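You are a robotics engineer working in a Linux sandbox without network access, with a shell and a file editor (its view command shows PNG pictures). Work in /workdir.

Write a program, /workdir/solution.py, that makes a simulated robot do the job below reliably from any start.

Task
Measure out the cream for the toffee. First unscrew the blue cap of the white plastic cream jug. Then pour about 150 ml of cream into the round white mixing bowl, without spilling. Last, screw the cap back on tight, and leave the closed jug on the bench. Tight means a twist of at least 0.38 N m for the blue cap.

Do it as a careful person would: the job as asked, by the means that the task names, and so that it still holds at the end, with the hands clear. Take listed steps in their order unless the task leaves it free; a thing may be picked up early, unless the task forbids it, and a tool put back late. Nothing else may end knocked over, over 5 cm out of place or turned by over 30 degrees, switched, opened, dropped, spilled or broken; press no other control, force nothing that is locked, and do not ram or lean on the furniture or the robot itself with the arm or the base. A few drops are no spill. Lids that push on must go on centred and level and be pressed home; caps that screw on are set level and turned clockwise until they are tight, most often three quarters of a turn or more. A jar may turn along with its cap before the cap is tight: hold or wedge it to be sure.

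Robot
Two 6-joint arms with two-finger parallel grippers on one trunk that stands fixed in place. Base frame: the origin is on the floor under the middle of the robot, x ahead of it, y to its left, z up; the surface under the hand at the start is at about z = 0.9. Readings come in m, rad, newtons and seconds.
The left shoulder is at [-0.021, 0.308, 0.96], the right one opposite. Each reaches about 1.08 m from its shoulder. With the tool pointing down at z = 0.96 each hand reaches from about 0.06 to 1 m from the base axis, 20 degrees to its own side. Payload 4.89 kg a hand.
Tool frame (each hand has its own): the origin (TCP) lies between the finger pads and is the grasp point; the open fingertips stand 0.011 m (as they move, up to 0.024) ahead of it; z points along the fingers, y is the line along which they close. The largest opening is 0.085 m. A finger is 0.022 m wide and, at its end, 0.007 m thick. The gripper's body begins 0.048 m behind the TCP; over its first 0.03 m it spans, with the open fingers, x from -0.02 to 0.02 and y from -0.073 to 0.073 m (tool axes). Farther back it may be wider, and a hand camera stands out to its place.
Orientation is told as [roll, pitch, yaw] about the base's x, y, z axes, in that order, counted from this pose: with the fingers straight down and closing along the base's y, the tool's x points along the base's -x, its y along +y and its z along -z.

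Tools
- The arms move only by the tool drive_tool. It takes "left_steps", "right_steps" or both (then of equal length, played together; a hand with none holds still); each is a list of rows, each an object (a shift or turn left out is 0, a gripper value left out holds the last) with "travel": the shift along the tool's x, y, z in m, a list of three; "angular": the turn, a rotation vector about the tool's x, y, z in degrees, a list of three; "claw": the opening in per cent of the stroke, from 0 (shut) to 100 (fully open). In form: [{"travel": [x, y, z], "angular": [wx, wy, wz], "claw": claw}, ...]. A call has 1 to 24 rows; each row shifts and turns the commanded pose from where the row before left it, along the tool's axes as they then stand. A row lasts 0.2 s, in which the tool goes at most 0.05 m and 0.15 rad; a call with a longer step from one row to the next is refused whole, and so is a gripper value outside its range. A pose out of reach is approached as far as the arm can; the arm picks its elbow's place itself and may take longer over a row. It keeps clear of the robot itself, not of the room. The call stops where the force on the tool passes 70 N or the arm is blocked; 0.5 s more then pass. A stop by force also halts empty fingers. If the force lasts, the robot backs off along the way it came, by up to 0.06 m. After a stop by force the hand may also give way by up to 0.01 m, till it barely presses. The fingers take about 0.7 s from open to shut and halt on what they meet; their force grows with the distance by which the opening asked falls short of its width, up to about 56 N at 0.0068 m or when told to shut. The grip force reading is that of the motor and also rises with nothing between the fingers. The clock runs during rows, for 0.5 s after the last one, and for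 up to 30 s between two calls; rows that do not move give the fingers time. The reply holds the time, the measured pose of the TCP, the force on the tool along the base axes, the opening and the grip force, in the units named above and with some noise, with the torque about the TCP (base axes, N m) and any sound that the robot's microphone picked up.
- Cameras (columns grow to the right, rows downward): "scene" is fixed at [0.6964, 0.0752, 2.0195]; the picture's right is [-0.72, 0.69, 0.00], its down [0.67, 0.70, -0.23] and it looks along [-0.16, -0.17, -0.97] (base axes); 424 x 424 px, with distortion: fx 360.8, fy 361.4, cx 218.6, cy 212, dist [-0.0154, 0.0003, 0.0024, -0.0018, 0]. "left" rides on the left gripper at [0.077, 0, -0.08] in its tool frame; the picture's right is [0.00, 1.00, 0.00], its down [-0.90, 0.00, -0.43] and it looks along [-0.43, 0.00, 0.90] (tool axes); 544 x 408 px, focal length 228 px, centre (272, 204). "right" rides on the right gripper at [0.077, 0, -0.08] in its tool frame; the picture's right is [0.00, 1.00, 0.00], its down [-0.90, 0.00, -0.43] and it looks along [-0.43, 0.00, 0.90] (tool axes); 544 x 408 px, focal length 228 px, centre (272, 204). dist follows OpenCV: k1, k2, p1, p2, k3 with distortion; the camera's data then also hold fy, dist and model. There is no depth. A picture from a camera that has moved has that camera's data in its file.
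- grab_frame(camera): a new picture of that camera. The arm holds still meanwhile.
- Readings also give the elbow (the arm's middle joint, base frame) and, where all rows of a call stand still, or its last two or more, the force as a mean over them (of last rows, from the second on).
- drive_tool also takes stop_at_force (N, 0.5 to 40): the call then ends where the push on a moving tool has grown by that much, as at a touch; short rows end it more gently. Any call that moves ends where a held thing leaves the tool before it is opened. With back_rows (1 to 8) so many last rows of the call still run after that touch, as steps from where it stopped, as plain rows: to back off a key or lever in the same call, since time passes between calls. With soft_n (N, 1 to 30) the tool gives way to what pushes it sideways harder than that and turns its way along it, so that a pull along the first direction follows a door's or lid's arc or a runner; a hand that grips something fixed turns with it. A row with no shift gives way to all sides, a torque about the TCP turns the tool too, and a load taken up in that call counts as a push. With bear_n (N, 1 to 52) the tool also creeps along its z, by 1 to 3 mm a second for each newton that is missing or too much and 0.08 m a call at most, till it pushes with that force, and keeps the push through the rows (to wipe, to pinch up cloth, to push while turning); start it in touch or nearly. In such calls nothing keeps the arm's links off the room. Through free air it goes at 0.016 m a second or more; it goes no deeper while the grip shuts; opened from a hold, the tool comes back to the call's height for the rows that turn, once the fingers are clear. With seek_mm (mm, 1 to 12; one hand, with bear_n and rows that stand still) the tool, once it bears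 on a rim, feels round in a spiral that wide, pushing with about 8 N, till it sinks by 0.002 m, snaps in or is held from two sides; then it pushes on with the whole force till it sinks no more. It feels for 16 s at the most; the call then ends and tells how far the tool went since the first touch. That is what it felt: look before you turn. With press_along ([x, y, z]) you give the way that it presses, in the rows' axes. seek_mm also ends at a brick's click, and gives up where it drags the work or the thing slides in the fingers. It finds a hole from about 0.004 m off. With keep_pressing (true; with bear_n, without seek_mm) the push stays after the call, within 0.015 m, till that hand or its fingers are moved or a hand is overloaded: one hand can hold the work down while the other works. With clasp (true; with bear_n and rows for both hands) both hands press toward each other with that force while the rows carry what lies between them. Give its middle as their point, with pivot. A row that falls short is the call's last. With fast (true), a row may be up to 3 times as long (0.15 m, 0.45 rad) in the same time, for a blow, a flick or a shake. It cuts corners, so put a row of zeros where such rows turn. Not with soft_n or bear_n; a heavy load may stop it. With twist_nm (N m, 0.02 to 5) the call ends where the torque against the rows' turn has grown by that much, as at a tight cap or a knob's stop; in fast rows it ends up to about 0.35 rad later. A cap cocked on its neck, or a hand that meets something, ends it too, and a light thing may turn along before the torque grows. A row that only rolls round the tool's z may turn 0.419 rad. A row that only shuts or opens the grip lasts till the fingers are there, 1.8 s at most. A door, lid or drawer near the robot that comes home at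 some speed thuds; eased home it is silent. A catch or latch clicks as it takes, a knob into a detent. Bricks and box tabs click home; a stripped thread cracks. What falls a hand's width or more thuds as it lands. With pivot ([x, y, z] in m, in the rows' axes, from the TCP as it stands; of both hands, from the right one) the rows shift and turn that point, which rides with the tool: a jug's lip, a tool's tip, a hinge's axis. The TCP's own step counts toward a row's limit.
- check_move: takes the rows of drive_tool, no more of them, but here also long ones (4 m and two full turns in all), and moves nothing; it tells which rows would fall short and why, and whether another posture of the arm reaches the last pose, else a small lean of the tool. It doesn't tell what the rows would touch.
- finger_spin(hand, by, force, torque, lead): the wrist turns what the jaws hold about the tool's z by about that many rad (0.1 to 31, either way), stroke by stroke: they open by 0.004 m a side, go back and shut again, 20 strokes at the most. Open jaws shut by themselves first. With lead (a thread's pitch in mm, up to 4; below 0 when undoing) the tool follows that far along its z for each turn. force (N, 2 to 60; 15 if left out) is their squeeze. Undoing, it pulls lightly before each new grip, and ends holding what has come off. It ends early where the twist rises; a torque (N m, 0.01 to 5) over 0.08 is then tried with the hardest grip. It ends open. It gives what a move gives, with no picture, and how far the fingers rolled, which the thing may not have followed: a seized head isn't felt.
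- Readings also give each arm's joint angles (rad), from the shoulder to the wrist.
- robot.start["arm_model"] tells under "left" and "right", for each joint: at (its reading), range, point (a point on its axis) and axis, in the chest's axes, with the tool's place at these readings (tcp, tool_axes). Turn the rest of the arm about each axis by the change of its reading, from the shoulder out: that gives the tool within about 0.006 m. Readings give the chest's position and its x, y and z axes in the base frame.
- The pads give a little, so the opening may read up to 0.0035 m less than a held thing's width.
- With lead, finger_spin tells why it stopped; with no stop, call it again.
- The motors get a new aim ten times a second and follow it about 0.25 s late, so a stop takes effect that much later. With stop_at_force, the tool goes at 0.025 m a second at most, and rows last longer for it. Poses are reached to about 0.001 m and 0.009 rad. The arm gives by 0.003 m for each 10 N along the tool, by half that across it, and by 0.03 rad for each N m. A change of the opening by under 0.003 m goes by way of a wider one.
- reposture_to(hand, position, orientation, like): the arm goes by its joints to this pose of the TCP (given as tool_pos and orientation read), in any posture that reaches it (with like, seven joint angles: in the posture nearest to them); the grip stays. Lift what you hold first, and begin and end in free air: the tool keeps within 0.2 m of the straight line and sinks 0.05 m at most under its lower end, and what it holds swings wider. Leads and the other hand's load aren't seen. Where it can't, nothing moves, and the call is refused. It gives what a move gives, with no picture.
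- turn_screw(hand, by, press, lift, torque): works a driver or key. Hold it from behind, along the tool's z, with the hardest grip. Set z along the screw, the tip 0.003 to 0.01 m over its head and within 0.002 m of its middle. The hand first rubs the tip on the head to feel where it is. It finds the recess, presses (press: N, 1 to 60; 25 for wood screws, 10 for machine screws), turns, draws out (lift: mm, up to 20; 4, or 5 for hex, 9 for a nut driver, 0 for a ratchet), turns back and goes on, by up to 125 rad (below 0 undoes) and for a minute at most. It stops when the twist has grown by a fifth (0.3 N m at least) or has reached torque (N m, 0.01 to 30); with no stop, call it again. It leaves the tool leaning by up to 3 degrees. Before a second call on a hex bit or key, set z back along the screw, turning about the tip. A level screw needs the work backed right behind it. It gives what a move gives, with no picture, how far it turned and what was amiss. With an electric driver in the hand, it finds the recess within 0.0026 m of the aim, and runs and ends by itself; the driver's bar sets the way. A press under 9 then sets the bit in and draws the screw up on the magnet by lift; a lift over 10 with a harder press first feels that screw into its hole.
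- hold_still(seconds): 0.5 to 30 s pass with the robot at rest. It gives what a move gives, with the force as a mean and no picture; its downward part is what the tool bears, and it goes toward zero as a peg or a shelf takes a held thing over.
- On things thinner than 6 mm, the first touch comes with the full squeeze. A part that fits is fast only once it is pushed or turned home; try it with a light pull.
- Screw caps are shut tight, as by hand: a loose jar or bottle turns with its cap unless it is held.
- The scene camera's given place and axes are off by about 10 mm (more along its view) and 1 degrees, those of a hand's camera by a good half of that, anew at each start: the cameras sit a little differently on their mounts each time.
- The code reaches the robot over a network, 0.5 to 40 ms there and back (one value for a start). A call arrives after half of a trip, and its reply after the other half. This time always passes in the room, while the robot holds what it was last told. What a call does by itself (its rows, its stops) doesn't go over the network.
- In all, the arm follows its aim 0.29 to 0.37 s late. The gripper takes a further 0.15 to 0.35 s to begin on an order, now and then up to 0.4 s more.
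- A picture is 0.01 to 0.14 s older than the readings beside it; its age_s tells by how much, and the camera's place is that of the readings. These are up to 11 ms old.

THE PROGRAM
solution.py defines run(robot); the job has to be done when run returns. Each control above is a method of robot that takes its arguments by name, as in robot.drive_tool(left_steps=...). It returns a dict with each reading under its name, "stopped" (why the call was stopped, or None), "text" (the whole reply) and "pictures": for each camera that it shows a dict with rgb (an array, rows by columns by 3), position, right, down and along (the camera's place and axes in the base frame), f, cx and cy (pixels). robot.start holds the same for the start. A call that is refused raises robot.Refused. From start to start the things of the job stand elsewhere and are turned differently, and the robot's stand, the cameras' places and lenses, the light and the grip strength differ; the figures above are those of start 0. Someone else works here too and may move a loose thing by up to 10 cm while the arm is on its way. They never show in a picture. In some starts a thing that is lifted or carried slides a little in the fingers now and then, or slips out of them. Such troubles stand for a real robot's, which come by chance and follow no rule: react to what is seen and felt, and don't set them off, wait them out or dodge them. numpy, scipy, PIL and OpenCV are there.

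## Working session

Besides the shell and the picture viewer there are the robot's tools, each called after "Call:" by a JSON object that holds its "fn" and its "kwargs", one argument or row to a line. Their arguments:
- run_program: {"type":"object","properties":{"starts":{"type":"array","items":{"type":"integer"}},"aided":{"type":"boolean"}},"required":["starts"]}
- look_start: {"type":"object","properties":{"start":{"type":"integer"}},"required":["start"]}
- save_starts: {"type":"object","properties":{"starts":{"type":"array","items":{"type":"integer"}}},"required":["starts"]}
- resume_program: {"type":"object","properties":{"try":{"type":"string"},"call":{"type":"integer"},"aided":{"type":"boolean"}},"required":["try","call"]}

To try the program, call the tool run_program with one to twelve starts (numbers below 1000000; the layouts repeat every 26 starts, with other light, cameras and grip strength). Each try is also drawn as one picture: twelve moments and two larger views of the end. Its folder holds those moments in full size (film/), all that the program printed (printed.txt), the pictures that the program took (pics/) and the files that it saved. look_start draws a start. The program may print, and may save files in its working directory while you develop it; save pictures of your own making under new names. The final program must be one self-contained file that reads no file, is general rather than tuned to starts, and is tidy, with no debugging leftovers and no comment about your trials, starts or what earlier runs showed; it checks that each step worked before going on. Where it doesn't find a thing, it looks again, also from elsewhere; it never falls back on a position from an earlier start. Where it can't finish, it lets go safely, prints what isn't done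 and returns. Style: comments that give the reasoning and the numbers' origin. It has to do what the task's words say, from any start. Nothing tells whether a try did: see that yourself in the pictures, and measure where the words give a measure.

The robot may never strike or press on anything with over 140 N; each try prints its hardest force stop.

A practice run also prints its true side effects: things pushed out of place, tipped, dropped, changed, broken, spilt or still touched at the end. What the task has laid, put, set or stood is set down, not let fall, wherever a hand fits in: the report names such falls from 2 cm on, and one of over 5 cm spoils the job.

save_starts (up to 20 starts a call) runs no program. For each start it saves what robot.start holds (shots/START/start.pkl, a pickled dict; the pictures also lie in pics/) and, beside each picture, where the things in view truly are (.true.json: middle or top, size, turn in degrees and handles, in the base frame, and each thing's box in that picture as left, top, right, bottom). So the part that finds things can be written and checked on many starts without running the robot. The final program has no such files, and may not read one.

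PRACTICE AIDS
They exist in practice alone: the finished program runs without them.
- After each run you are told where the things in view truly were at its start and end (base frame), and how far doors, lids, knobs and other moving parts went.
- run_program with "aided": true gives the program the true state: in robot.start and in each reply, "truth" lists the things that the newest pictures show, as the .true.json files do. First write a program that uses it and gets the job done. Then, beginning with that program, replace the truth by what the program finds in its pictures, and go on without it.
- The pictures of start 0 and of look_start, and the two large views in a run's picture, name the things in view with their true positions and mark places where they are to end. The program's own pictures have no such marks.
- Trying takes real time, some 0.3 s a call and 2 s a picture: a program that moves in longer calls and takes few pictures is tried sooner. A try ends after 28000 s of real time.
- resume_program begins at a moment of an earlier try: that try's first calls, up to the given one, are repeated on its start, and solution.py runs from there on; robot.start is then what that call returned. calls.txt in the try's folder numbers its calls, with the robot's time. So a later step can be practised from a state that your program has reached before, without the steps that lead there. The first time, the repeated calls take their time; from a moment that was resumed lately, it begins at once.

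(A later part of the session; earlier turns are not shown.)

View /workdir/dev/m.png

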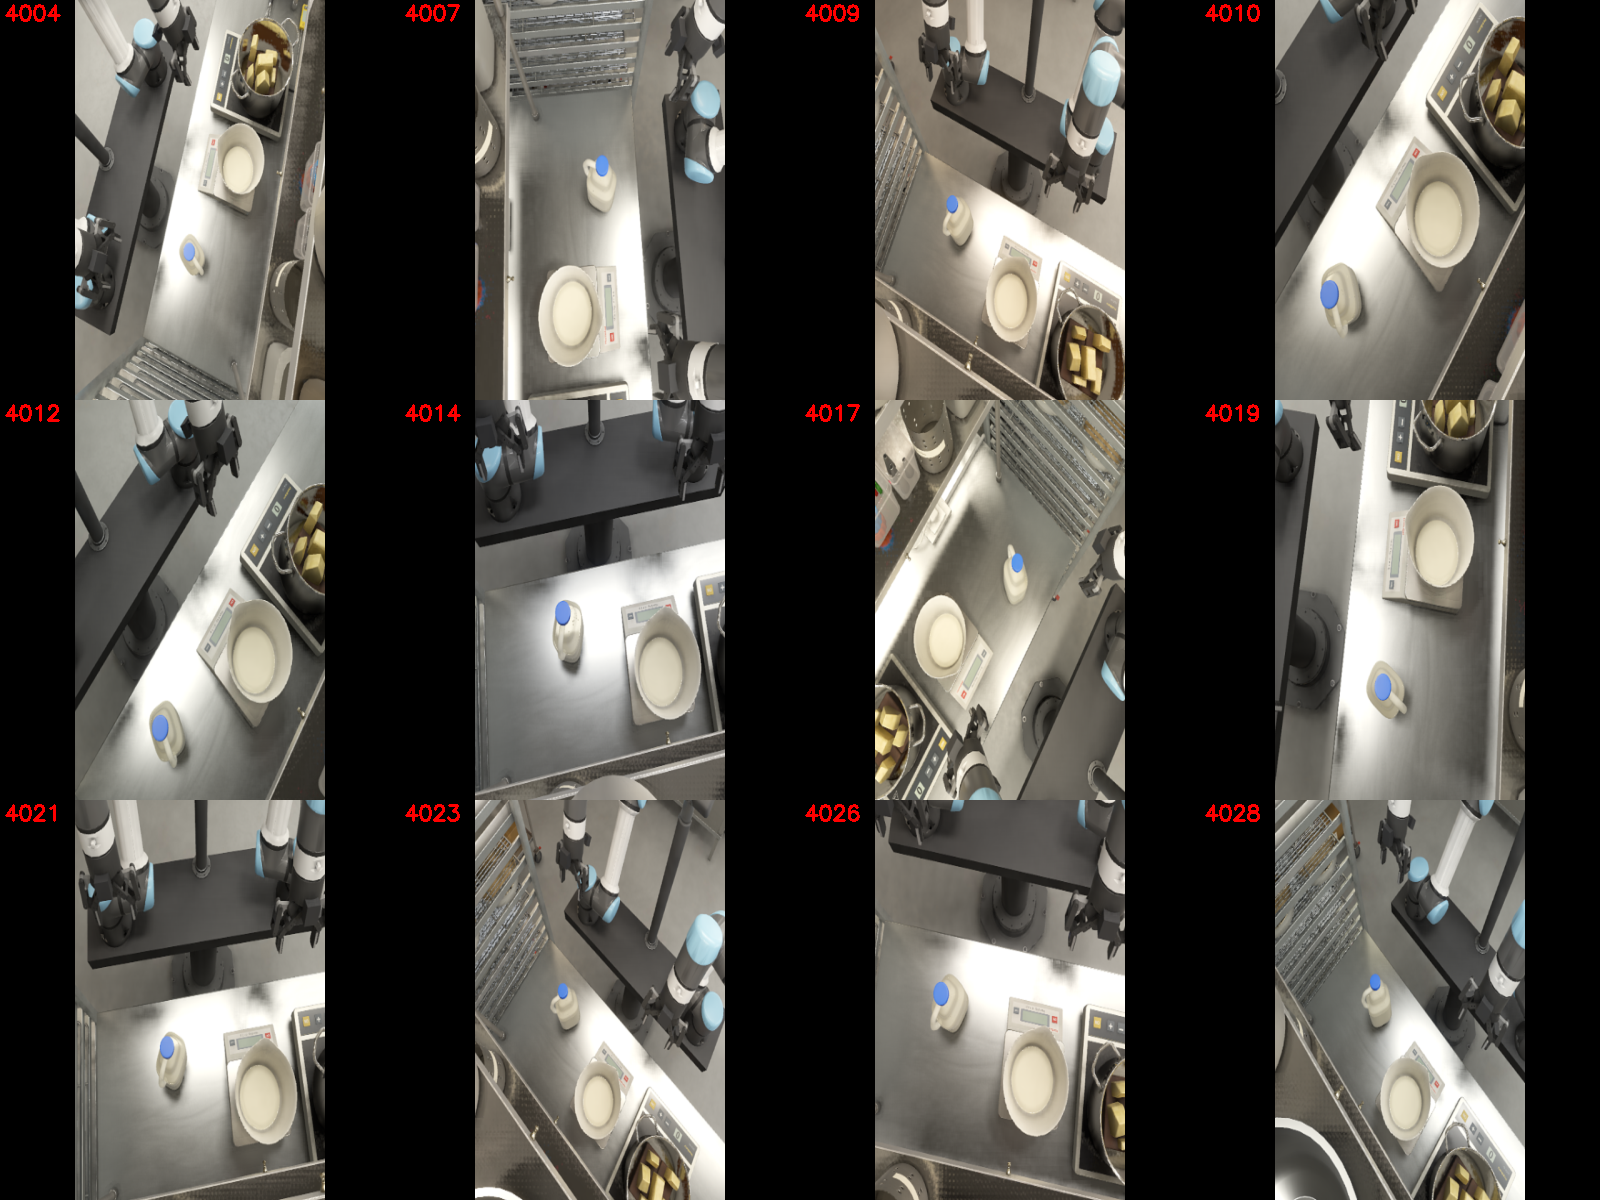

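View /workdir/runs/035_start4028/film.png

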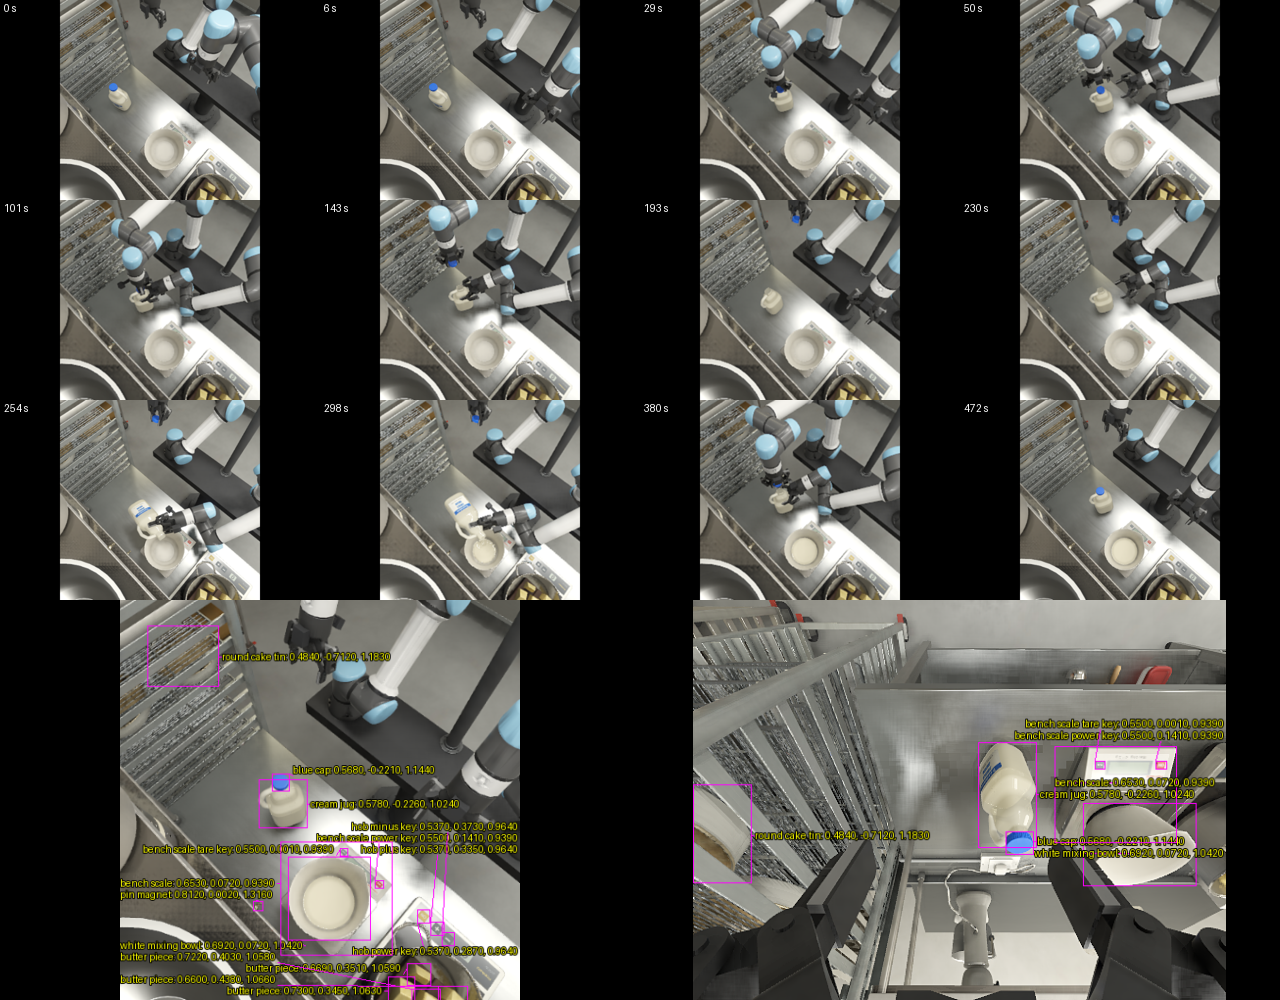

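Call:
{"fn": "run_program", "kwargs": {
  "starts": [4005,4006,4008,4011,4013,4015,4016,4018,4020,4022,4027,4029]
}}

```text
start 4005: the program ran to its end; ended at 402 s after 142 calls; force stops 0; side effects: none; picture: runs/036_start4005/film.png
truly, at the start (base frame, m): cream jug middle [0.423, -0.238, 1.024], turned -156.0 degrees; white mixing bowl middle [0.642, 0.072, 1.042], turned 180.0 degrees; blue cap middle [0.433, -0.234, 1.144], turned -156.0 degrees; pin magnet middle [0.762, 0.002, 1.316], turned 0.0 degrees; bench scale tare key middle [0.5, 0.001, 0.939], slid to -0.0 (shut 0.0, open 0.002); bench scale power key middle [0.5, 0.141, 0.939], slid to -0.0 (shut 0.0, open 0.002); round cake tin middle [0.434, -0.712, 1.183], turned -140.0 degrees
truly, at the end (base frame, m): cream jug middle [0.519, -0.227, 1.024], turned -23.0 degrees; white mixing bowl middle [0.642, 0.072, 1.042], turned 180.0 degrees; blue cap middle [0.509, -0.223, 1.144], turned 75.0 degrees; pin magnet middle [0.762, 0.002, 1.316], turned 0.0 degrees; hob power key middle [0.487, 0.287, 0.964], slid to -0.0 (shut 0.0, open 0.002); bench scale power key middle [0.5, 0.141, 0.939], slid to -0.0 (shut 0.0, open 0.002); butter piece middle [0.619, 0.351, 1.059], turned -168.0 degrees; hob plus key middle [0.487, 0.335, 0.964], slid to -0.0 (shut 0.0, open 0.002); bench scale tare key middle [0.5, 0.001, 0.939], slid to -0.0 (shut 0.0, open 0.002); hob minus key middle [0.487, 0.373, 0.964], slid to -0.0 (shut 0.0, open 0.002); butter piece middle [0.68, 0.345, 1.063], turned -162.0 degrees; round cake tin middle [0.434, -0.712, 1.183], turned -140.0 degrees; butter piece middle [0.61, 0.438, 1.066], turned 180.0 degrees; bench scale middle [0.603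, 0.072, 0.939], turned -90.0 degrees
truly, parts that move: bench scale tare key slides from 0 (shut) to 2 (open) mm: -0 at the start, -0 to -0 on the way, -0 at the end; bench scale power key slides from 0 (shut) to 2 (open) mm: -0 at the start, -0 to -0 on the way, -0 at the end; hob power key slides from 0 (shut) to 2 (open) mm: -0 at the start, -0 to -0 on the way, -0 at the end; hob plus key slides from 0 (shut) to 2 (open) mm: -0 at the start, -0 to -0 on the way, -0 at the end; hob minus key slides from 0 (shut) to 2 (open) mm: -0 at the start, -0 to -0 on the way, -0 at the end
pour: the jug no longer hangs in the left hand
Poured 143 ml of cream, by weight.

start 4006: the program ran to its end; ended at 382 s after 151 calls; force stops 0; side effects: none; picture: runs/036_start4006/film.png
truly, at the start (base frame, m): cream jug middle [0.718, -0.315, 1.024], turned 178.0 degrees; white mixing bowl middle [0.642, 0.072, 1.042], turned 180.0 degrees; pin magnet middle [0.762, 0.002, 1.316], turned 0.0 degrees; bench scale tare key middle [0.5, 0.001, 0.939], slid to -0.0 (shut 0.0, open 0.002); blue cap middle [0.729, -0.315, 1.144], turned 177.0 degrees; bench scale power key middle [0.5, 0.141, 0.939], slid to -0.0 (shut 0.0, open 0.002); round cake tin middle [0.435, -0.712, 1.183], turned -140.0 degrees; bench scale middle [0.603, 0.072, 0.939], turned -90.0 degrees
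truly, at the end (base frame, m): cream jug middle [0.53, -0.224, 1.024], turned -27.0 degrees; white mixing bowl middle [0.642, 0.072, 1.042], turned -180.0 degrees; blue cap middle [0.52, -0.219, 1.144], turned 66.0 degrees; pin magnet middle [0.762, 0.002, 1.316], turned 0.0 degrees; hob power key middle [0.487, 0.287, 0.964], slid to -0.0 (shut 0.0, open 0.002); butter piece middle [0.619, 0.351, 1.059], turned -168.0 degrees; bench scale power key middle [0.5, 0.141, 0.939], slid to -0.0 (shut 0.0, open 0.002); hob plus key middle [0.487, 0.335, 0.964], slid to -0.0 (shut 0.0, open 0.002); butter piece middle [0.68, 0.345, 1.063], turned -162.0 degrees; bench scale tare key middle [0.5, 0.001, 0.939], slid to -0.0 (shut 0.0, open 0.002); hob minus key middle [0.487, 0.373, 0.964], slid to -0.0 (shut 0.0, open 0.002); butter piece middle [0.61, 0.438, 1.066], turned -180.0 degrees; round cake tin middle [0.435, -0.712, 1.183], turned -140.0 degrees; bench scale middle [0.603, 0.072, 0.939], turned -90.0 degrees; butter piece middle [0.672, 0.403, 1.058], turned -166.0 degrees
truly, parts that move: bench scale tare key slides from 0 (shut) to 2 (open) mm: -0 at the start, -0 to -0 on the way, -0 at the end; bench scale power key slides from 0 (shut) to 2 (open) mm: -0 at the start, -0 to -0 on the way, -0 at the end; hob power key slides from 0 (shut) to 2 (open) mm: -0 at the start, -0 to -0 on the way, -0 at the end; hob plus key slides from 0 (shut) to 2 (open) mm: -0 at the start, -0 to -0 on the way, -0 at the end; hob minus key slides from 0 (shut) to 2 (open) mm: -0 at the start, -0 to -0 on the way, -0 at the end
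Poured 148 ml of cream, by weight.

start 4008: the program ran to its end; ended at 394 s after 155 calls; force stops 0; side effects: none; picture: runs/036_start4008/film.png
truly, at the start (base frame, m): cream jug middle [0.625, -0.219, 1.024], turned 67.0 degrees; white mixing bowl middle [0.642, 0.172, 1.042], turned 180.0 degrees; blue cap middle [0.621, -0.229, 1.144], turned 67.0 degrees; pin magnet middle [0.762, 0.102, 1.316], turned 0.0 degrees; round cake tin middle [0.435, -0.612, 1.183], turned -140.0 degrees; bench scale tare key middle [0.5, 0.101, 0.939], slid to -0.0 (shut 0.0, open 0.002)
truly, at the end (base frame, m): cream jug middle [0.528, -0.137, 1.024], turned -27.0 degrees; white mixing bowl middle [0.642, 0.172, 1.042], turned -180.0 degrees; blue cap middle [0.518, -0.132, 1.144], turned -112.0 degrees; pin magnet middle [0.762, 0.102, 1.316], turned 0.0 degrees; hob power key middle [0.487, 0.387, 0.964], slid to -0.0 (shut 0.0, open 0.002); bench scale power key middle [0.5, 0.241, 0.939], slid to -0.0 (shut 0.0, open 0.002); butter piece middle [0.619, 0.451, 1.059], turned -168.0 degrees; hob plus key middle [0.487, 0.435, 0.964], slid to -0.0 (shut 0.0, open 0.002); bench scale tare key middle [0.5, 0.101, 0.939], slid to -0.0 (shut 0.0, open 0.002); butter piece middle [0.68, 0.445, 1.063], turned -162.0 degrees; round cake tin middle [0.435, -0.612, 1.183], turned -140.0 degrees; hob minus key middle [0.487, 0.473, 0.964], slid to -0.0 (shut 0.0, open 0.002); butter piece middle [0.61, 0.538, 1.066], turned -180.0 degrees; bench scale middle [0.603, 0.172, 0.939], turned -90.0 degrees; butter piece middle [0.672, 0.503, 1.058], turned -166.0 degrees
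truly, parts that move: bench scale tare key slides from 0 (shut) to 2 (open) mm: -0 at the start, -0 to -0 on the way, -0 at the end; hob power key slides from 0 (shut) to 2 (open) mm: -0 at the start, -0 to -0 on the way, -0 at the end; bench scale power key slides from 0 (shut) to 2 (open) mm: -0 at the start, -0 to -0 on the way, -0 at the end; hob plus key slides from 0 (shut) to 2 (open) mm: -0 at the start, -0 to -0 on the way, -0 at the end; hob minus key slides from 0 (shut) to 2 (open) mm: -0 at the start, -0 to -0 on the way, -0 at the end
Poured 146 ml of cream, by weight.

start 4011: the program ran to its end; ended at 1093 s after 389 calls; force stops 0; side effects: white bowl was pushed out of place; picture: runs/036_start4011/film.png
truly, at the start (base frame, m): cream jug middle [0.489, -0.136, 1.024], turned 156.0 degrees; white mixing bowl middle [0.642, 0.172, 1.042], turned 180.0 degrees; blue cap middle [0.499, -0.14, 1.144], turned 156.0 degrees; bench scale tare key middle [0.5, 0.101, 0.939], slid to -0.0 (shut 0.0, open 0.002); round cake tin middle [0.434, -0.612, 1.183], turned -140.0 degrees
truly, at the end (base frame, m): cream jug middle [0.528, -0.135, 1.024], turned -32.0 degrees; white mixing bowl middle [0.444, 0.257, 0.984], turned -76.0 degrees; blue cap middle [0.519, -0.13, 1.144], turned -95.0 degrees; pin magnet middle [0.762, 0.102, 1.316], turned 0.0 degrees; hob power key middle [0.487, 0.387, 0.964], slid to -0.0 (shut 0.0, open 0.002); bench scale power key middle [0.5, 0.241, 0.939], slid to -0.0 (shut 0.0, open 0.002); butter piece middle [0.619, 0.451, 1.059], turned -168.0 degrees; hob plus key middle [0.487, 0.435, 0.964], slid to -0.0 (shut 0.0, open 0.002); bench scale tare key middle [0.5, 0.101, 0.939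], slid to -0.0 (shut 0.0, open 0.002); hob minus key middle [0.487, 0.473, 0.964], slid to -0.0 (shut 0.0, open 0.002); round cake tin middle [0.434, -0.612, 1.183], turned -140.0 degrees; bench scale middle [0.603, 0.172, 0.939], turned -90.0 degrees
truly, parts that move: bench scale tare key slides from 0 (shut) to 2 (open) mm: -0 at the start, -0 to -0 on the way, -0 at the end; hob power key slides from 0 (shut) to 2 (open) mm: -0 at the start, -0 to -0 on the way, -0 at the end; bench scale power key slides from 0 (shut) to 2 (open) mm: -0 at the start, -0 to -0 on the way, -0 at the end; hob plus key slides from 0 (shut) to 2 (open) mm: -0 at the start, -0 to -0 on the way, -0 at the end; hob minus key slides from 0 (shut) to 2 (open) mm: -0 at the start, -0 to -0 on the way, -0 at the end
pour: there is no room to pour
pour: the jug slipped or met something on its way to the bowl
pour: there is no room to pour
pour: the jug slipped or met something on its way to the bowl
pour: there is no room to pour
pour: there is no room to pour
pour: the jug no longer hangs in the left hand
pour: there is no room to pour
pour: there is no room to pour
pour: there is no room to pour
pour: there is no room to pour
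pour: the jug no longer hangs in the left hand
screw_on: the right hand met something on its way in
Not done: pouring 150 ml
Poured 0 ml of cream, by weight.

start 4013: the program ran to its end; ended at 334 s after 129 calls; force stops 0; side effects: none; picture: runs/036_start4013/film.png
truly, at the start (base frame, m): cream jug middle [0.551, -0.307, 1.024], turned 44.0 degrees; white mixing bowl middle [0.592, 0.122, 1.042], turned 180.0 degrees; blue cap middle [0.543, -0.315, 1.144], turned 44.0 degrees; pin magnet middle [0.712, 0.052, 1.316], turned 0.0 degrees; round cake tin middle [0.385, -0.662, 1.183], turned -140.0 degrees; bench scale tare key middle [0.45, 0.051, 0.939], slid to -0.0 (shut 0.0, open 0.002); bench scale power key middle [0.45, 0.191, 0.939], slid to -0.0 (shut 0.0, open 0.002); bench scale middle [0.553, 0.122, 0.939], turned -90.0 degrees
truly, at the end (base frame, m): cream jug middle [0.483, -0.188, 1.024], turned -25.0 degrees; white mixing bowl middle [0.592, 0.122, 1.042], turned -180.0 degrees; blue cap middle [0.473, -0.183, 1.144], turned -126.0 degrees; pin magnet middle [0.712, 0.052, 1.316], turned 0.0 degrees; hob power key middle [0.437, 0.337, 0.964], slid to -0.0 (shut 0.0, open 0.002); bench scale power key middle [0.45, 0.191, 0.939], slid to -0.0 (shut 0.0, open 0.002); butter piece middle [0.569, 0.401, 1.059], turned -168.0 degrees; hob plus key middle [0.437, 0.385, 0.964], slid to -0.0 (shut 0.0, open 0.002); bench scale tare key middle [0.45, 0.051, 0.939], slid to -0.0 (shut 0.0, open 0.002); round cake tin middle [0.385, -0.662, 1.183], turned -140.0 degrees; butter piece middle [0.63, 0.395, 1.063], turned -162.0 degrees; hob minus key middle [0.437, 0.423, 0.964], slid to -0.0 (shut 0.0, open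 0.002); bench scale middle [0.553, 0.122, 0.939], turned -90.0 degrees; butter piece middle [0.56, 0.488, 1.066], turned -180.0 degrees; butter piece middle [0.622, 0.453, 1.058], turned -166.0 degrees
truly, parts that move: bench scale tare key slides from 0 (shut) to 2 (open) mm: -0 at the start, -0 to -0 on the way, -0 at the end; bench scale power key slides from 0 (shut) to 2 (open) mm: -0 at the start, -0 to -0 on the way, -0 at the end; hob power key slides from 0 (shut) to 2 (open) mm: -0 at the start, -0 to -0 on the way, -0 at the end; hob plus key slides from 0 (shut) to 2 (open) mm: -0 at the start, -0 to -0 on the way, -0 at the end; hob minus key slides from 0 (shut) to 2 (open) mm: -0 at the start, -0 to -0 on the way, -0 at the end
Poured 147 ml of cream, by weight.

start 4015: the program ran to its end; ended at 397 s after 153 calls; force stops 0; side effects: none; picture: runs/036_start4015/film.png
truly, at the start (base frame, m): cream jug middle [0.492, -0.178, 1.024], turned 41.0 degrees; white mixing bowl middle [0.692, 0.272, 1.042], turned 180.0 degrees; blue cap middle [0.484, -0.185, 1.144], turned 41.0 degrees; round cake tin middle [0.485, -0.512, 1.183], turned -140.0 degrees; bench scale tare key middle [0.55, 0.201, 0.939], slid to -0.0 (shut 0.0, open 0.002)
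truly, at the end (base frame, m): cream jug middle [0.58, -0.035, 1.024], turned -26.0 degrees; white mixing bowl middle [0.692, 0.272, 1.042], turned 180.0 degrees; blue cap middle [0.57, -0.031, 1.144], turned -112.0 degrees; pin magnet middle [0.812, 0.202, 1.316], turned 0.0 degrees; hob power key middle [0.537, 0.487, 0.964], slid to -0.0 (shut 0.0, open 0.002); bench scale power key middle [0.55, 0.341, 0.939], slid to -0.0 (shut 0.0, open 0.002); butter piece middle [0.669, 0.551, 1.059], turned -168.0 degrees; hob plus key middle [0.537, 0.535, 0.964], slid to -0.0 (shut 0.0, open 0.002); bench scale tare key middle [0.55, 0.201, 0.939], slid to -0.0 (shut 0.0, open 0.002); butter piece middle [0.73, 0.545, 1.063], turned -162.0 degrees; hob minus key middle [0.537, 0.573, 0.964], slid to -0.0 (shut 0.0, open 0.002); butter piece middle [0.66, 0.638, 1.066], turned 180.0 degrees; bench scale middle [0.653, 0.272, 0.939], turned -90.0 degrees; butter piece middle [0.722, 0.603, 1.058], turned -166.0 degrees
truly, parts that move: bench scale tare key slides from 0 (shut) to 2 (open) mm: -0 at the start, -0 to -0 on the way, -0 at the end; bench scale power key slides from 0 (shut) to 2 (open) mm: -0 at the start, -0 to -0 on the way, -0 at the end; hob power key slides from 0 (shut) to 2 (open) mm: -0 at the start, -0 to -0 on the way, -0 at the end; hob plus key slides from 0 (shut) to 2 (open) mm: -0 at the start, -0 to -0 on the way, -0 at the end; hob minus key slides from 0 (shut) to 2 (open) mm: -0 at the start, -0 to -0 on the way, -0 at the end
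Poured 150 ml of cream, by weight.

start 4016: the program ran to its end; ended at 343 s after 137 calls; force stops 0; side effects: none; picture: runs/036_start4016/film.png
truly, at the start (base frame, m): cream jug middle [0.569, -0.219, 1.024], turned -81.0 degrees; white mixing bowl middle [0.692, 0.172, 1.042], turned 180.0 degrees; blue cap middle [0.567, -0.208, 1.144], turned -81.0 degrees; round cake tin middle [0.485, -0.612, 1.183], turned -140.0 degrees; bench scale tare key middle [0.55, 0.101, 0.939], slid to -0.0 (shut 0.0, open 0.002); pin magnet middle [0.812, 0.102, 1.316], turned 0.0 degrees; bench scale power key middle [0.55, 0.241, 0.939], slid to -0.0 (shut 0.0, open 0.002)
truly, at the end (base frame, m): cream jug middle [0.579, -0.133, 1.024], turned -32.0 degrees; white mixing bowl middle [0.692, 0.172, 1.042], turned 180.0 degrees; blue cap middle [0.57, -0.127, 1.144], turned -118.0 degrees; pin magnet middle [0.812, 0.102, 1.316], turned 0.0 degrees; hob power key middle [0.537, 0.387, 0.964], slid to -0.0 (shut 0.0, open 0.002); bench scale power key middle [0.55, 0.241, 0.939], slid to -0.0 (shut 0.0, open 0.002); butter piece middle [0.669, 0.451, 1.059], turned -168.0 degrees; hob plus key middle [0.537, 0.435, 0.964], slid to -0.0 (shut 0.0, open 0.002); bench scale tare key middle [0.55, 0.101, 0.939], slid to -0.0 (shut 0.0, open 0.002); butter piece middle [0.73, 0.445, 1.063], turned -162.0 degrees; round cake tin middle [0.485, -0.612, 1.183], turned -140.0 degrees; hob minus key middle [0.537, 0.473, 0.964], slid to -0.0 (shut 0.0, open 0.002); butter piece middle [0.66, 0.538, 1.066], turned -180.0 degrees; bench scale middle [0.653, 0.172, 0.939], turned -90.0 degrees; butter piece middle [0.722, 0.503, 1.058], turned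 -166.0 degrees
truly, parts that move: bench scale tare key slides from 0 (shut) to 2 (open) mm: -0 at the start, -0 to -0 on the way, -0 at the end; bench scale power key slides from 0 (shut) to 2 (open) mm: -0 at the start, -0 to -0 on the way, -0 at the end; hob power key slides from 0 (shut) to 2 (open) mm: -0 at the start, -0 to -0 on the way, -0 at the end; hob plus key slides from 0 (shut) to 2 (open) mm: -0 at the start, -0 to -0 on the way, -0 at the end; hob minus key slides from 0 (shut) to 2 (open) mm: -0 at the start, -0 to -0 on the way, -0 at the end
Poured 146 ml of cream, by weight.

start 4018: the program ran to its end; ended at 447 s after 171 calls; force stops 0; side effects: none; picture: runs/036_start4018/film.png
truly, at the start (base frame, m): cream jug middle [0.714, -0.134, 1.024], turned -49.0 degrees; white mixing bowl middle [0.687, 0.094, 1.042], turned -172.0 degrees; blue cap middle [0.707, -0.125, 1.144], turned -49.0 degrees; bench scale power key middle [0.55, 0.191, 0.939], slid to -0.0 (shut 0.0, open 0.002); bench scale tare key middle [0.55, 0.051, 0.939], slid to -0.0 (shut 0.0, open 0.002); hob power key middle [0.537, 0.337, 0.964], slid to -0.0 (shut 0.0, open 0.002)
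truly, at the end (base frame, m): cream jug middle [0.576, -0.21, 1.024], turned -28.0 degrees; white mixing bowl middle [0.687, 0.094, 1.042], turned -172.0 degrees; blue cap middle [0.566, -0.205, 1.144], turned 48.0 degrees; pin magnet middle [0.812, 0.052, 1.316], turned 0.0 degrees; bench scale power key middle [0.55, 0.191, 0.939], slid to -0.0 (shut 0.0, open 0.002); round cake tin middle [0.484, -0.662, 1.183], turned -140.0 degrees; hob power key middle [0.537, 0.337, 0.964], slid to -0.0 (shut 0.0, open 0.002); bench scale tare key middle [0.55, 0.051, 0.939], slid to -0.0 (shut 0.0, open 0.002); hob plus key middle [0.537, 0.385, 0.964], slid to -0.0 (shut 0.0, open 0.002); bench scale middle [0.653, 0.122, 0.939], turned -90.0 degrees; hob minus key middle [0.537, 0.423, 0.964], slid to -0.0 (shut 0.0, open 0.002)
truly, parts that move: bench scale power key slides from 0 (shut) to 2 (open) mm: -0 at the start, -0 to -0 on the way, -0 at the end; bench scale tare key slides from 0 (shut) to 2 (open) mm: -0 at the start, -0 to -0 on the way, -0 at the end; hob power key slides from 0 (shut) to 2 (open) mm: -0 at the start, -0 to -0 on the way, -0 at the end; hob plus key slides from 0 (shut) to 2 (open) mm: -0 at the start, -0 to -0 on the way, -0 at the end; hob minus key slides from 0 (shut) to 2 (open) mm: -0 at the start, -0 to -0 on the way, -0 at the end
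pour: the jug no longer hangs in the left hand
Poured 150 ml of cream, by weight.

start 4020: the program ran to its end; ended at 331 s after 126 calls; force stops 0; side effects: none; picture: runs/036_start4020/film.png
truly, at the start (base frame, m): cream jug middle [0.51, -0.129, 1.024], turned -123.0 degrees; white mixing bowl middle [0.642, 0.172, 1.042], turned 180.0 degrees; blue cap middle [0.516, -0.12, 1.144], turned -123.0 degrees
truly, at the end (base frame, m): cream jug middle [0.534, -0.131, 1.024], turned -24.0 degrees; white mixing bowl middle [0.642, 0.172, 1.042], turned 180.0 degrees; blue cap middle [0.524, -0.127, 1.144], turned -10.0 degrees; pin magnet middle [0.762, 0.102, 1.316], turned 0.0 degrees; hob power key middle [0.487, 0.387, 0.964], slid to -0.0 (shut 0.0, open 0.002); bench scale power key middle [0.5, 0.241, 0.939], slid to -0.0 (shut 0.0, open 0.002); butter piece middle [0.619, 0.451, 1.059], turned -168.0 degrees; hob plus key middle [0.487, 0.435, 0.964], slid to -0.0 (shut 0.0, open 0.002); bench scale tare key middle [0.5, 0.101, 0.939], slid to -0.0 (shut 0.0, open 0.002); butter piece middle [0.68, 0.445, 1.063], turned -162.0 degrees; round cake tin middle [0.434, -0.612, 1.183], turned -140.0 degrees; hob minus key middle [0.487, 0.473, 0.964], slid to -0.0 (shut 0.0, open 0.002); butter piece middle [0.61, 0.538, 1.066], turned 180.0 degrees; bench scale middle [0.603, 0.172, 0.939], turned -90.0 degrees; butter piece middle [0.672, 0.503, 1.058], turned -166.0 degrees
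truly, parts that move: hob power key slides from 0 (shut) to 2 (open) mm: -0 at the start, -0 to -0 on the way, -0 at the end; bench scale power key slides from 0 (shut) to 2 (open) mm: -0 at the start, -0 to -0 on the way, -0 at the end; hob plus key slides from 0 (shut) to 2 (open) mm: -0 at the start, -0 to -0 on the way, -0 at the end; bench scale tare key slides from 0 (shut) to 2 (open) mm: -0 at the start, -0 to -0 on the way, -0 at the end; hob minus key slides from 0 (shut) to 2 (open) mm: -0 at the start, -0 to -0 on the way, -0 at the end
Poured 146 ml of cream, by weight.

start 4022: the program ran to its end; ended at 337 s after 121 calls; force stops 0; side effects: none; picture: runs/036_start4022/film.png
truly, at the start (base frame, m): cream jug middle [0.496, -0.304, 1.024], turned 10.0 degrees; white mixing bowl middle [0.692, 0.072, 1.042], turned 180.0 degrees; blue cap middle [0.485, -0.306, 1.144], turned 10.0 degrees; pin magnet middle [0.812, 0.002, 1.316], turned 0.0 degrees; round cake tin middle [0.485, -0.712, 1.183], turned -140.0 degrees
truly, at the end (base frame, m): cream jug middle [0.581, -0.234, 1.024], turned -29.0 degrees; white mixing bowl middle [0.692, 0.072, 1.042], turned -180.0 degrees; blue cap middle [0.572, -0.229, 1.144], turned 63.0 degrees; pin magnet middle [0.812, 0.002, 1.316], turned 0.0 degrees; hob power key middle [0.537, 0.287, 0.964], slid to -0.0 (shut 0.0, open 0.002); butter piece middle [0.669, 0.351, 1.059], turned -168.0 degrees; bench scale power key middle [0.55, 0.141, 0.939], slid to -0.0 (shut 0.0, open 0.002); hob plus key middle [0.537, 0.335, 0.964], slid to -0.0 (shut 0.0, open 0.002); butter piece middle [0.73, 0.345, 1.063], turned -162.0 degrees; bench scale tare key middle [0.55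, 0.001, 0.939], slid to -0.0 (shut 0.0, open 0.002); hob minus key middle [0.537, 0.373, 0.964], slid to -0.0 (shut 0.0, open 0.002); round cake tin middle [0.485, -0.712, 1.183], turned -140.0 degrees; butter piece middle [0.66, 0.438, 1.066], turned -180.0 degrees; bench scale middle [0.653, 0.072, 0.939], turned -90.0 degrees; butter piece middle [0.722, 0.403, 1.058], turned -166.0 degrees
truly, parts that move: hob power key slides from 0 (shut) to 2 (open) mm: -0 at the start, -0 to -0 on the way, -0 at the end; bench scale power key slides from 0 (shut) to 2 (open) mm: -0 at the start, -0 to -0 on the way, -0 at the end; hob plus key slides from 0 (shut) to 2 (open) mm: -0 at the start, -0 to -0 on the way, -0 at the end; bench scale tare key slides from 0 (shut) to 2 (open) mm: -0 at the start, -0 to -0 on the way, -0 at the end; hob minus key slides from 0 (shut) to 2 (open) mm: -0 at the start, -0 to -0 on the way, -0 at the end
Poured 153 ml of cream, by weight.

start 4027: the program ran to its end; ended at 347 s after 133 calls; force stops 0; side effects: none; picture: runs/036_start4027/film.png
truly, at the start (base frame, m): cream jug middle [0.566, -0.24, 1.024], turned 163.0 degrees; white mixing bowl middle [0.642, 0.172, 1.042], turned 180.0 degrees; blue cap middle [0.576, -0.243, 1.144], turned 163.0 degrees; pin magnet middle [0.762, 0.102, 1.316], turned 0.0 degrees; bench scale tare key middle [0.5, 0.101, 0.939], slid to -0.0 (shut 0.0, open 0.002); round cake tin middle [0.434, -0.612, 1.183], turned -140.0 degrees; bench scale power key middle [0.5, 0.241, 0.939], slid to -0.0 (shut 0.0, open 0.002)
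truly, at the end (base frame, m): cream jug middle [0.53, -0.14, 1.024], turned -33.0 degrees; white mixing bowl middle [0.642, 0.172, 1.042], turned 180.0 degrees; blue cap middle [0.521, -0.134, 1.144], turned -123.0 degrees; pin magnet middle [0.762, 0.102, 1.316], turned 0.0 degrees; hob power key middle [0.487, 0.387, 0.964], slid to -0.0 (shut 0.0, open 0.002); bench scale power key middle [0.5, 0.241, 0.939], slid to -0.0 (shut 0.0, open 0.002); butter piece middle [0.619, 0.451, 1.059], turned -168.0 degrees; hob plus key middle [0.487, 0.435, 0.964], slid to -0.0 (shut 0.0, open 0.002); bench scale tare key middle [0.5, 0.101, 0.939], slid to -0.0 (shut 0.0, open 0.002); butter piece middle [0.68, 0.445, 1.063], turned -162.0 degrees; round cake tin middle [0.434, -0.612, 1.183], turned -140.0 degrees; hob minus key middle [0.487, 0.473, 0.964], slid to -0.0 (shut 0.0, open 0.002); butter piece middle [0.61, 0.538, 1.066], turned 180.0 degrees; bench scale middle [0.603, 0.172, 0.939], turned -90.0 degrees; butter piece middle [0.672, 0.503, 1.058], turned -166.0 degrees
truly, parts that move: bench scale tare key slides from 0 (shut) to 2 (open) mm: -0 at the start, -0 to -0 on the way, -0 at the end; bench scale power key slides from 0 (shut) to 2 (open) mm: -0 at the start, -0 to -0 on the way, -0 at the end; hob power key slides from 0 (shut) to 2 (open) mm: -0 at the start, -0 to -0 on the way, -0 at the end; hob plus key slides from 0 (shut) to 2 (open) mm: -0 at the start, -0 to -0 on the way, -0 at the end; hob minus key slides from 0 (shut) to 2 (open) mm: -0 at the start, -0 to -0 on the way, -0 at the end
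Poured 157 ml of cream, by weight.

start 4029: the program ran to its end; ended at 342 s after 126 calls; force stops 0; side effects: none; picture: runs/036_start4029/film.png
truly, at the start (base frame, m): cream jug middle [0.403, -0.188, 1.024], turned -106.0 degrees; white mixing bowl middle [0.592, 0.072, 1.042], turned 180.0 degrees; blue cap middle [0.406, -0.177, 1.144], turned -106.0 degrees; pin magnet middle [0.712, 0.002, 1.316], turned 0.0 degrees; bench scale tare key middle [0.45, 0.001, 0.939], slid to -0.0 (shut 0.0, open 0.002); bench scale power key middle [0.45, 0.141, 0.939], slid to -0.0 (shut 0.0, open 0.002); bench scale middle [0.553, 0.072, 0.939], turned -90.0 degrees; pin magnet middle [0.712, 0.025, 1.608], turned 0.0 degrees; hob power key middle [0.437, 0.287, 0.964], slid to -0.0 (shut 0.0, open 0.002)
truly, at the end (base frame, m): cream jug middle [0.473, -0.22, 1.024], turned -29.0 degrees; white mixing bowl middle [0.592, 0.072, 1.042], turned 180.0 degrees; blue cap middle [0.464, -0.214, 1.144], turned -122.0 degrees; hob power key middle [0.437, 0.287, 0.964], slid to -0.0 (shut 0.0, open 0.002); pin magnet middle [0.712, 0.002, 1.316], turned 0.0 degrees; butter piece middle [0.569, 0.351, 1.059], turned -168.0 degrees; bench scale power key middle [0.45, 0.141, 0.939], slid to -0.0 (shut 0.0, open 0.002); hob plus key middle [0.437, 0.335, 0.964], slid to -0.0 (shut 0.0, open 0.002); butter piece middle [0.63, 0.345, 1.063], turned -162.0 degrees; hob minus key middle [0.437, 0.373, 0.964], slid to -0.0 (shut 0.0, open 0.002); bench scale tare key middle [0.45, 0.001, 0.939], slid to -0.0 (shut 0.0, open 0.002); butter piece middle [0.56, 0.438, 1.066], turned 180.0 degrees; round cake tin middle [0.384, -0.712, 1.183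], turned -140.0 degrees; butter piece middle [0.622, 0.403, 1.058], turned -166.0 degrees; bench scale middle [0.553, 0.072, 0.939], turned -90.0 degrees
truly, parts that move: bench scale tare key slides from 0 (shut) to 2 (open) mm: -0 at the start, -0 to -0 on the way, -0 at the end; bench scale power key slides from 0 (shut) to 2 (open) mm: -0 at the start, -0 to -0 on the way, -0 at the end; hob power key slides from 0 (shut) to 2 (open) mm: -0 at the start, -0 to -0 on the way, -0 at the end; hob plus key slides from 0 (shut) to 2 (open) mm: -0 at the start, -0 to -0 on the way, -0 at the end; hob minus key slides from 0 (shut) to 2 (open) mm: -0 at the start, -0 to -0 on the way, -0 at the end
Poured 151 ml of cream, by weight.
```

View /workdir/runs/036_start4011/film.png

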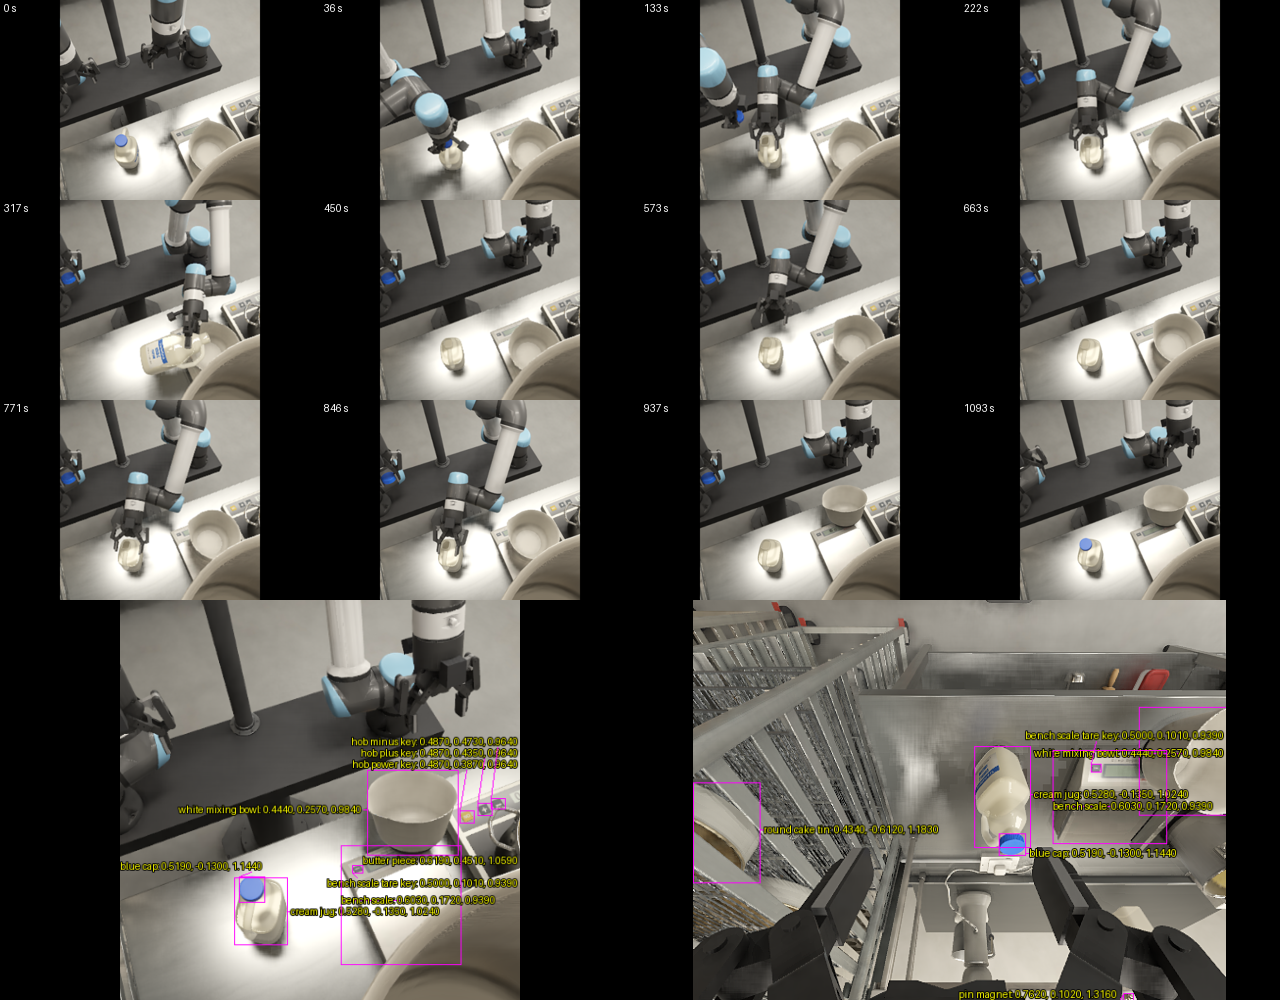

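```bash
cd /workdir; ls runs/036_start4011/ runs/036_start4011/pics | tr '\n' ' ' | sed 's/[0-9]*_[a-z]*.json //g'; grep -n grab runs/036_start4011/calls.txt | head -40 | tr '\n' ';'; cat dev/mont.py; cat dev/util.py; cat dev/x0.py
```

```text
runs/036_start4011/: calls.txt film film.png pics printed.txt solution.py  runs/036_start4011/pics: 000_left.png 000_right.png 000_scene.png 001_left.png 002_right.png 003_scene.png 004_left.png 006_left.png 007_scene.png 008_scene.png 010_right.png 035_right.png 038_right.png 044_right.png 045_right.png 057_scene.png 067_scene.png 084_scene.png 085_right.png 088_right.png 094_right.png 095_scene.png 114_scene.png 115_right.png 118_right.png 126_right.png 127_scene.png 135_scene.png 151_scene.png 152_right.png 155_right.png 160_right.png 161_scene.png 179_scene.png 180_right.png 183_right.png 187_right.png 188_scene.png 193_scene.png 207_scene.png 208_right.png 211_left.png 226_right.png 229_right.png 234_right.png 235_scene.png 249_scene.png 250_right.png 253_right.png 259_right.png 260_scene.png 267_scene.png 268_right.png 271_right.png 275_right.png 276_scene.png 291_scene.png 292_right.png 294_right.png 301_right.png 302_scene.png 316_scene.png 317_right.png 319_right.png 327_right.png 328_scene.png 342_scene.png 343_right.png 345_right.png 353_right.png 354_scene.png 368_scene.png 369_right.png 371_right.png 376_right.png 377_scene.png 381_right.png 390_right.png 391_right.png 400_scene.png 402_right.png 404_right.png 408_right.png 409_right.png 420_right.png 421_right.png 1:1 0.0 s grab_frame;2:2 1.4 s grab_frame;3:3 2.7 s grab_frame;4:4 3.6 s grab_frame;6:6 6.1 s grab_frame;7:7 6.2 s grab_frame;8:8 6.3 s grab_frame;10:10 8.9 s grab_frame;29:29 47.7 s grab_frame;31:31 53.9 s grab_frame;36:36 61.9 s grab_frame;37:37 62.0 s grab_frame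;46:46 99.3 s grab_frame;54:54 147.3 s grab_frame;68:68 180.5 s grab_frame;69:69 210.5 s grab_frame;71:71 216.9 s grab_frame;76:76 225.1 s grab_frame;77:77 225.3 s grab_frame;94:94 253.2 s grab_frame;95:95 283.2 s grab_frame;97:97 289.5 s grab_frame;104:104 299.5 s grab_frame;105:105 299.8 s grab_frame;112:112 317.4 s grab_frame;127:127 350.2 s grab_frame;128:128 380.2 s grab_frame;130:130 386.5 s grab_frame;135:135 394.6 s grab_frame;136:136 394.8 s grab_frame;153:153 420.1 s grab_frame;154:154 450.1 s grab_frame;156:156 456.6 s grab_frame;160:160 463.6 s grab_frame;161:161 463.9 s grab_frame;166:166 478.6 s grab_frame;179:179 509.3 s grab_frame;180:180 539.4 s grab_frame;182:182 543.6 s grab_frame;197:197 567.2 s grab_frame;import sys,glob
from PIL import Image,ImageDraw
out=sys.argv[1]; nc=int(sys.argv[2]); fs=sys.argv[3:]
ims=[Image.open(f).convert('RGB') for f in fs]
w=max(i.width for i in ims);h=max(i.height for i in ims)
W=Image.new('RGB',(w*nc,h*((len(ims)+nc-1)//nc)))
for i,im in enumerate(ims):
    ImageDraw.Draw(im).text((3,3),fs[i].split('/')[-1],fill='red'); W.paste(im,(w*(i%nc),h*(i//nc)))
W.save(out)
import json,pickle,glob,sys,time
import numpy as np, cv2
np.set_printoptions(precision=4,suppress=True,linewidth=200)
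def loadpic(f):
    c=json.load(open(f.replace('.png','.json'))); c['rgb']=cv2.imread(f)[:,:,::-1].copy(); return c
def shot(s):
    d=pickle.load(open(f'/workdir/shots/{s}/start.pkl','rb')); T={}
    for c in ['scene','left','right']:
        for t in json.load(open(f'/workdir/shots/{s}/pics/000_{c}.true.json'))['things']: T[t['name']]=t
    j=T['cream jug']; y=np.radians(j['yaw']); T['neck']=np.array([j['centre'][0]-0.0108*np.cos(y),j['centre'][1]-0.0108*np.sin(y),0.9]); T['yaw']=y
    T['bowl']=np.array(T['white mixing bowl']['centre'][:2]+[1.107])+[0.0025,0,0]
    return d,T
def overlay(v,pts,k=3,box=None,size=None,txt=''):
    im=cv2.resize(v.rgb.astype(np.uint8)[:,:,::-1],None,fx=k,fy=k,interpolation=cv2.INTER_CUBIC)
    q=(v.project(pts)+0.5)*k
    for x,y in q: cv2.circle(im,(int(x),int(y)),1,(0,0,255),-1)
    if size:
        c=(q.min(0)+q.max(0))/2; r=int((q.max(0)-q.min(0)).max()*1.4); im=cv2.resize(cv2.getRectSubPix(im,(r,r),tuple(map(float,c))),(size,size),interpolation=cv2.INTER_AREA)
    elif box: im=im[box[1]*k:box[3]*k,box[0]*k:box[2]*k].copy()
    cv2.putText(im,txt,(2,12),0,0.42,(0,255,0),1)
    return im
def tile(ims,n,f='/workdir/dev/m.png'):
    ims=ims+[ims[0]*0]*(-len(ims)%n); cv2.imwrite(f,np.vstack([np.hstack(ims[i:i+n]) for i in range(0,len(ims),n)]))
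def calib(G,run,hand):
    import ast
    f=sorted(glob.glob(f'/workdir/runs/{run}/pics/000_{hand}.png'))[0]
    s=int(run.split('start')[1]); d=pickle.load(open(f'/workdir/shots/{s}/start.pkl','rb'))
    R=G['Rotation'].from_euler('xyz',d[hand+'_orientation']).as_matrix()@G['TOOL_DOWN']
    return G['mount_error'](G['View'](loadpic(f)),np.array(d[hand+'_tool_pos']),R)[0]
def rview(G,run,name,err=None):
    v=G['View'](loadpic(f'/workdir/runs/{run}/pics/{name}.png'))
    if err is not None: v.eye+=err@v.axes
    return v

def resumed(robot, left, right, bowl, scene=(0, 0, 0), **state):
    job = Job(robot); h = job.hands
    h.camera_error.update(left=np.array(left), right=np.array(right))
    h.camera_error["scene"] = h.view("scene").axes @ np.array(scene, float)
    job.room = h.room = Room(np.array(bowl))
    for k, v in state.items(): setattr(job, k, v)
    job.room.jug = job.place
    return job
```

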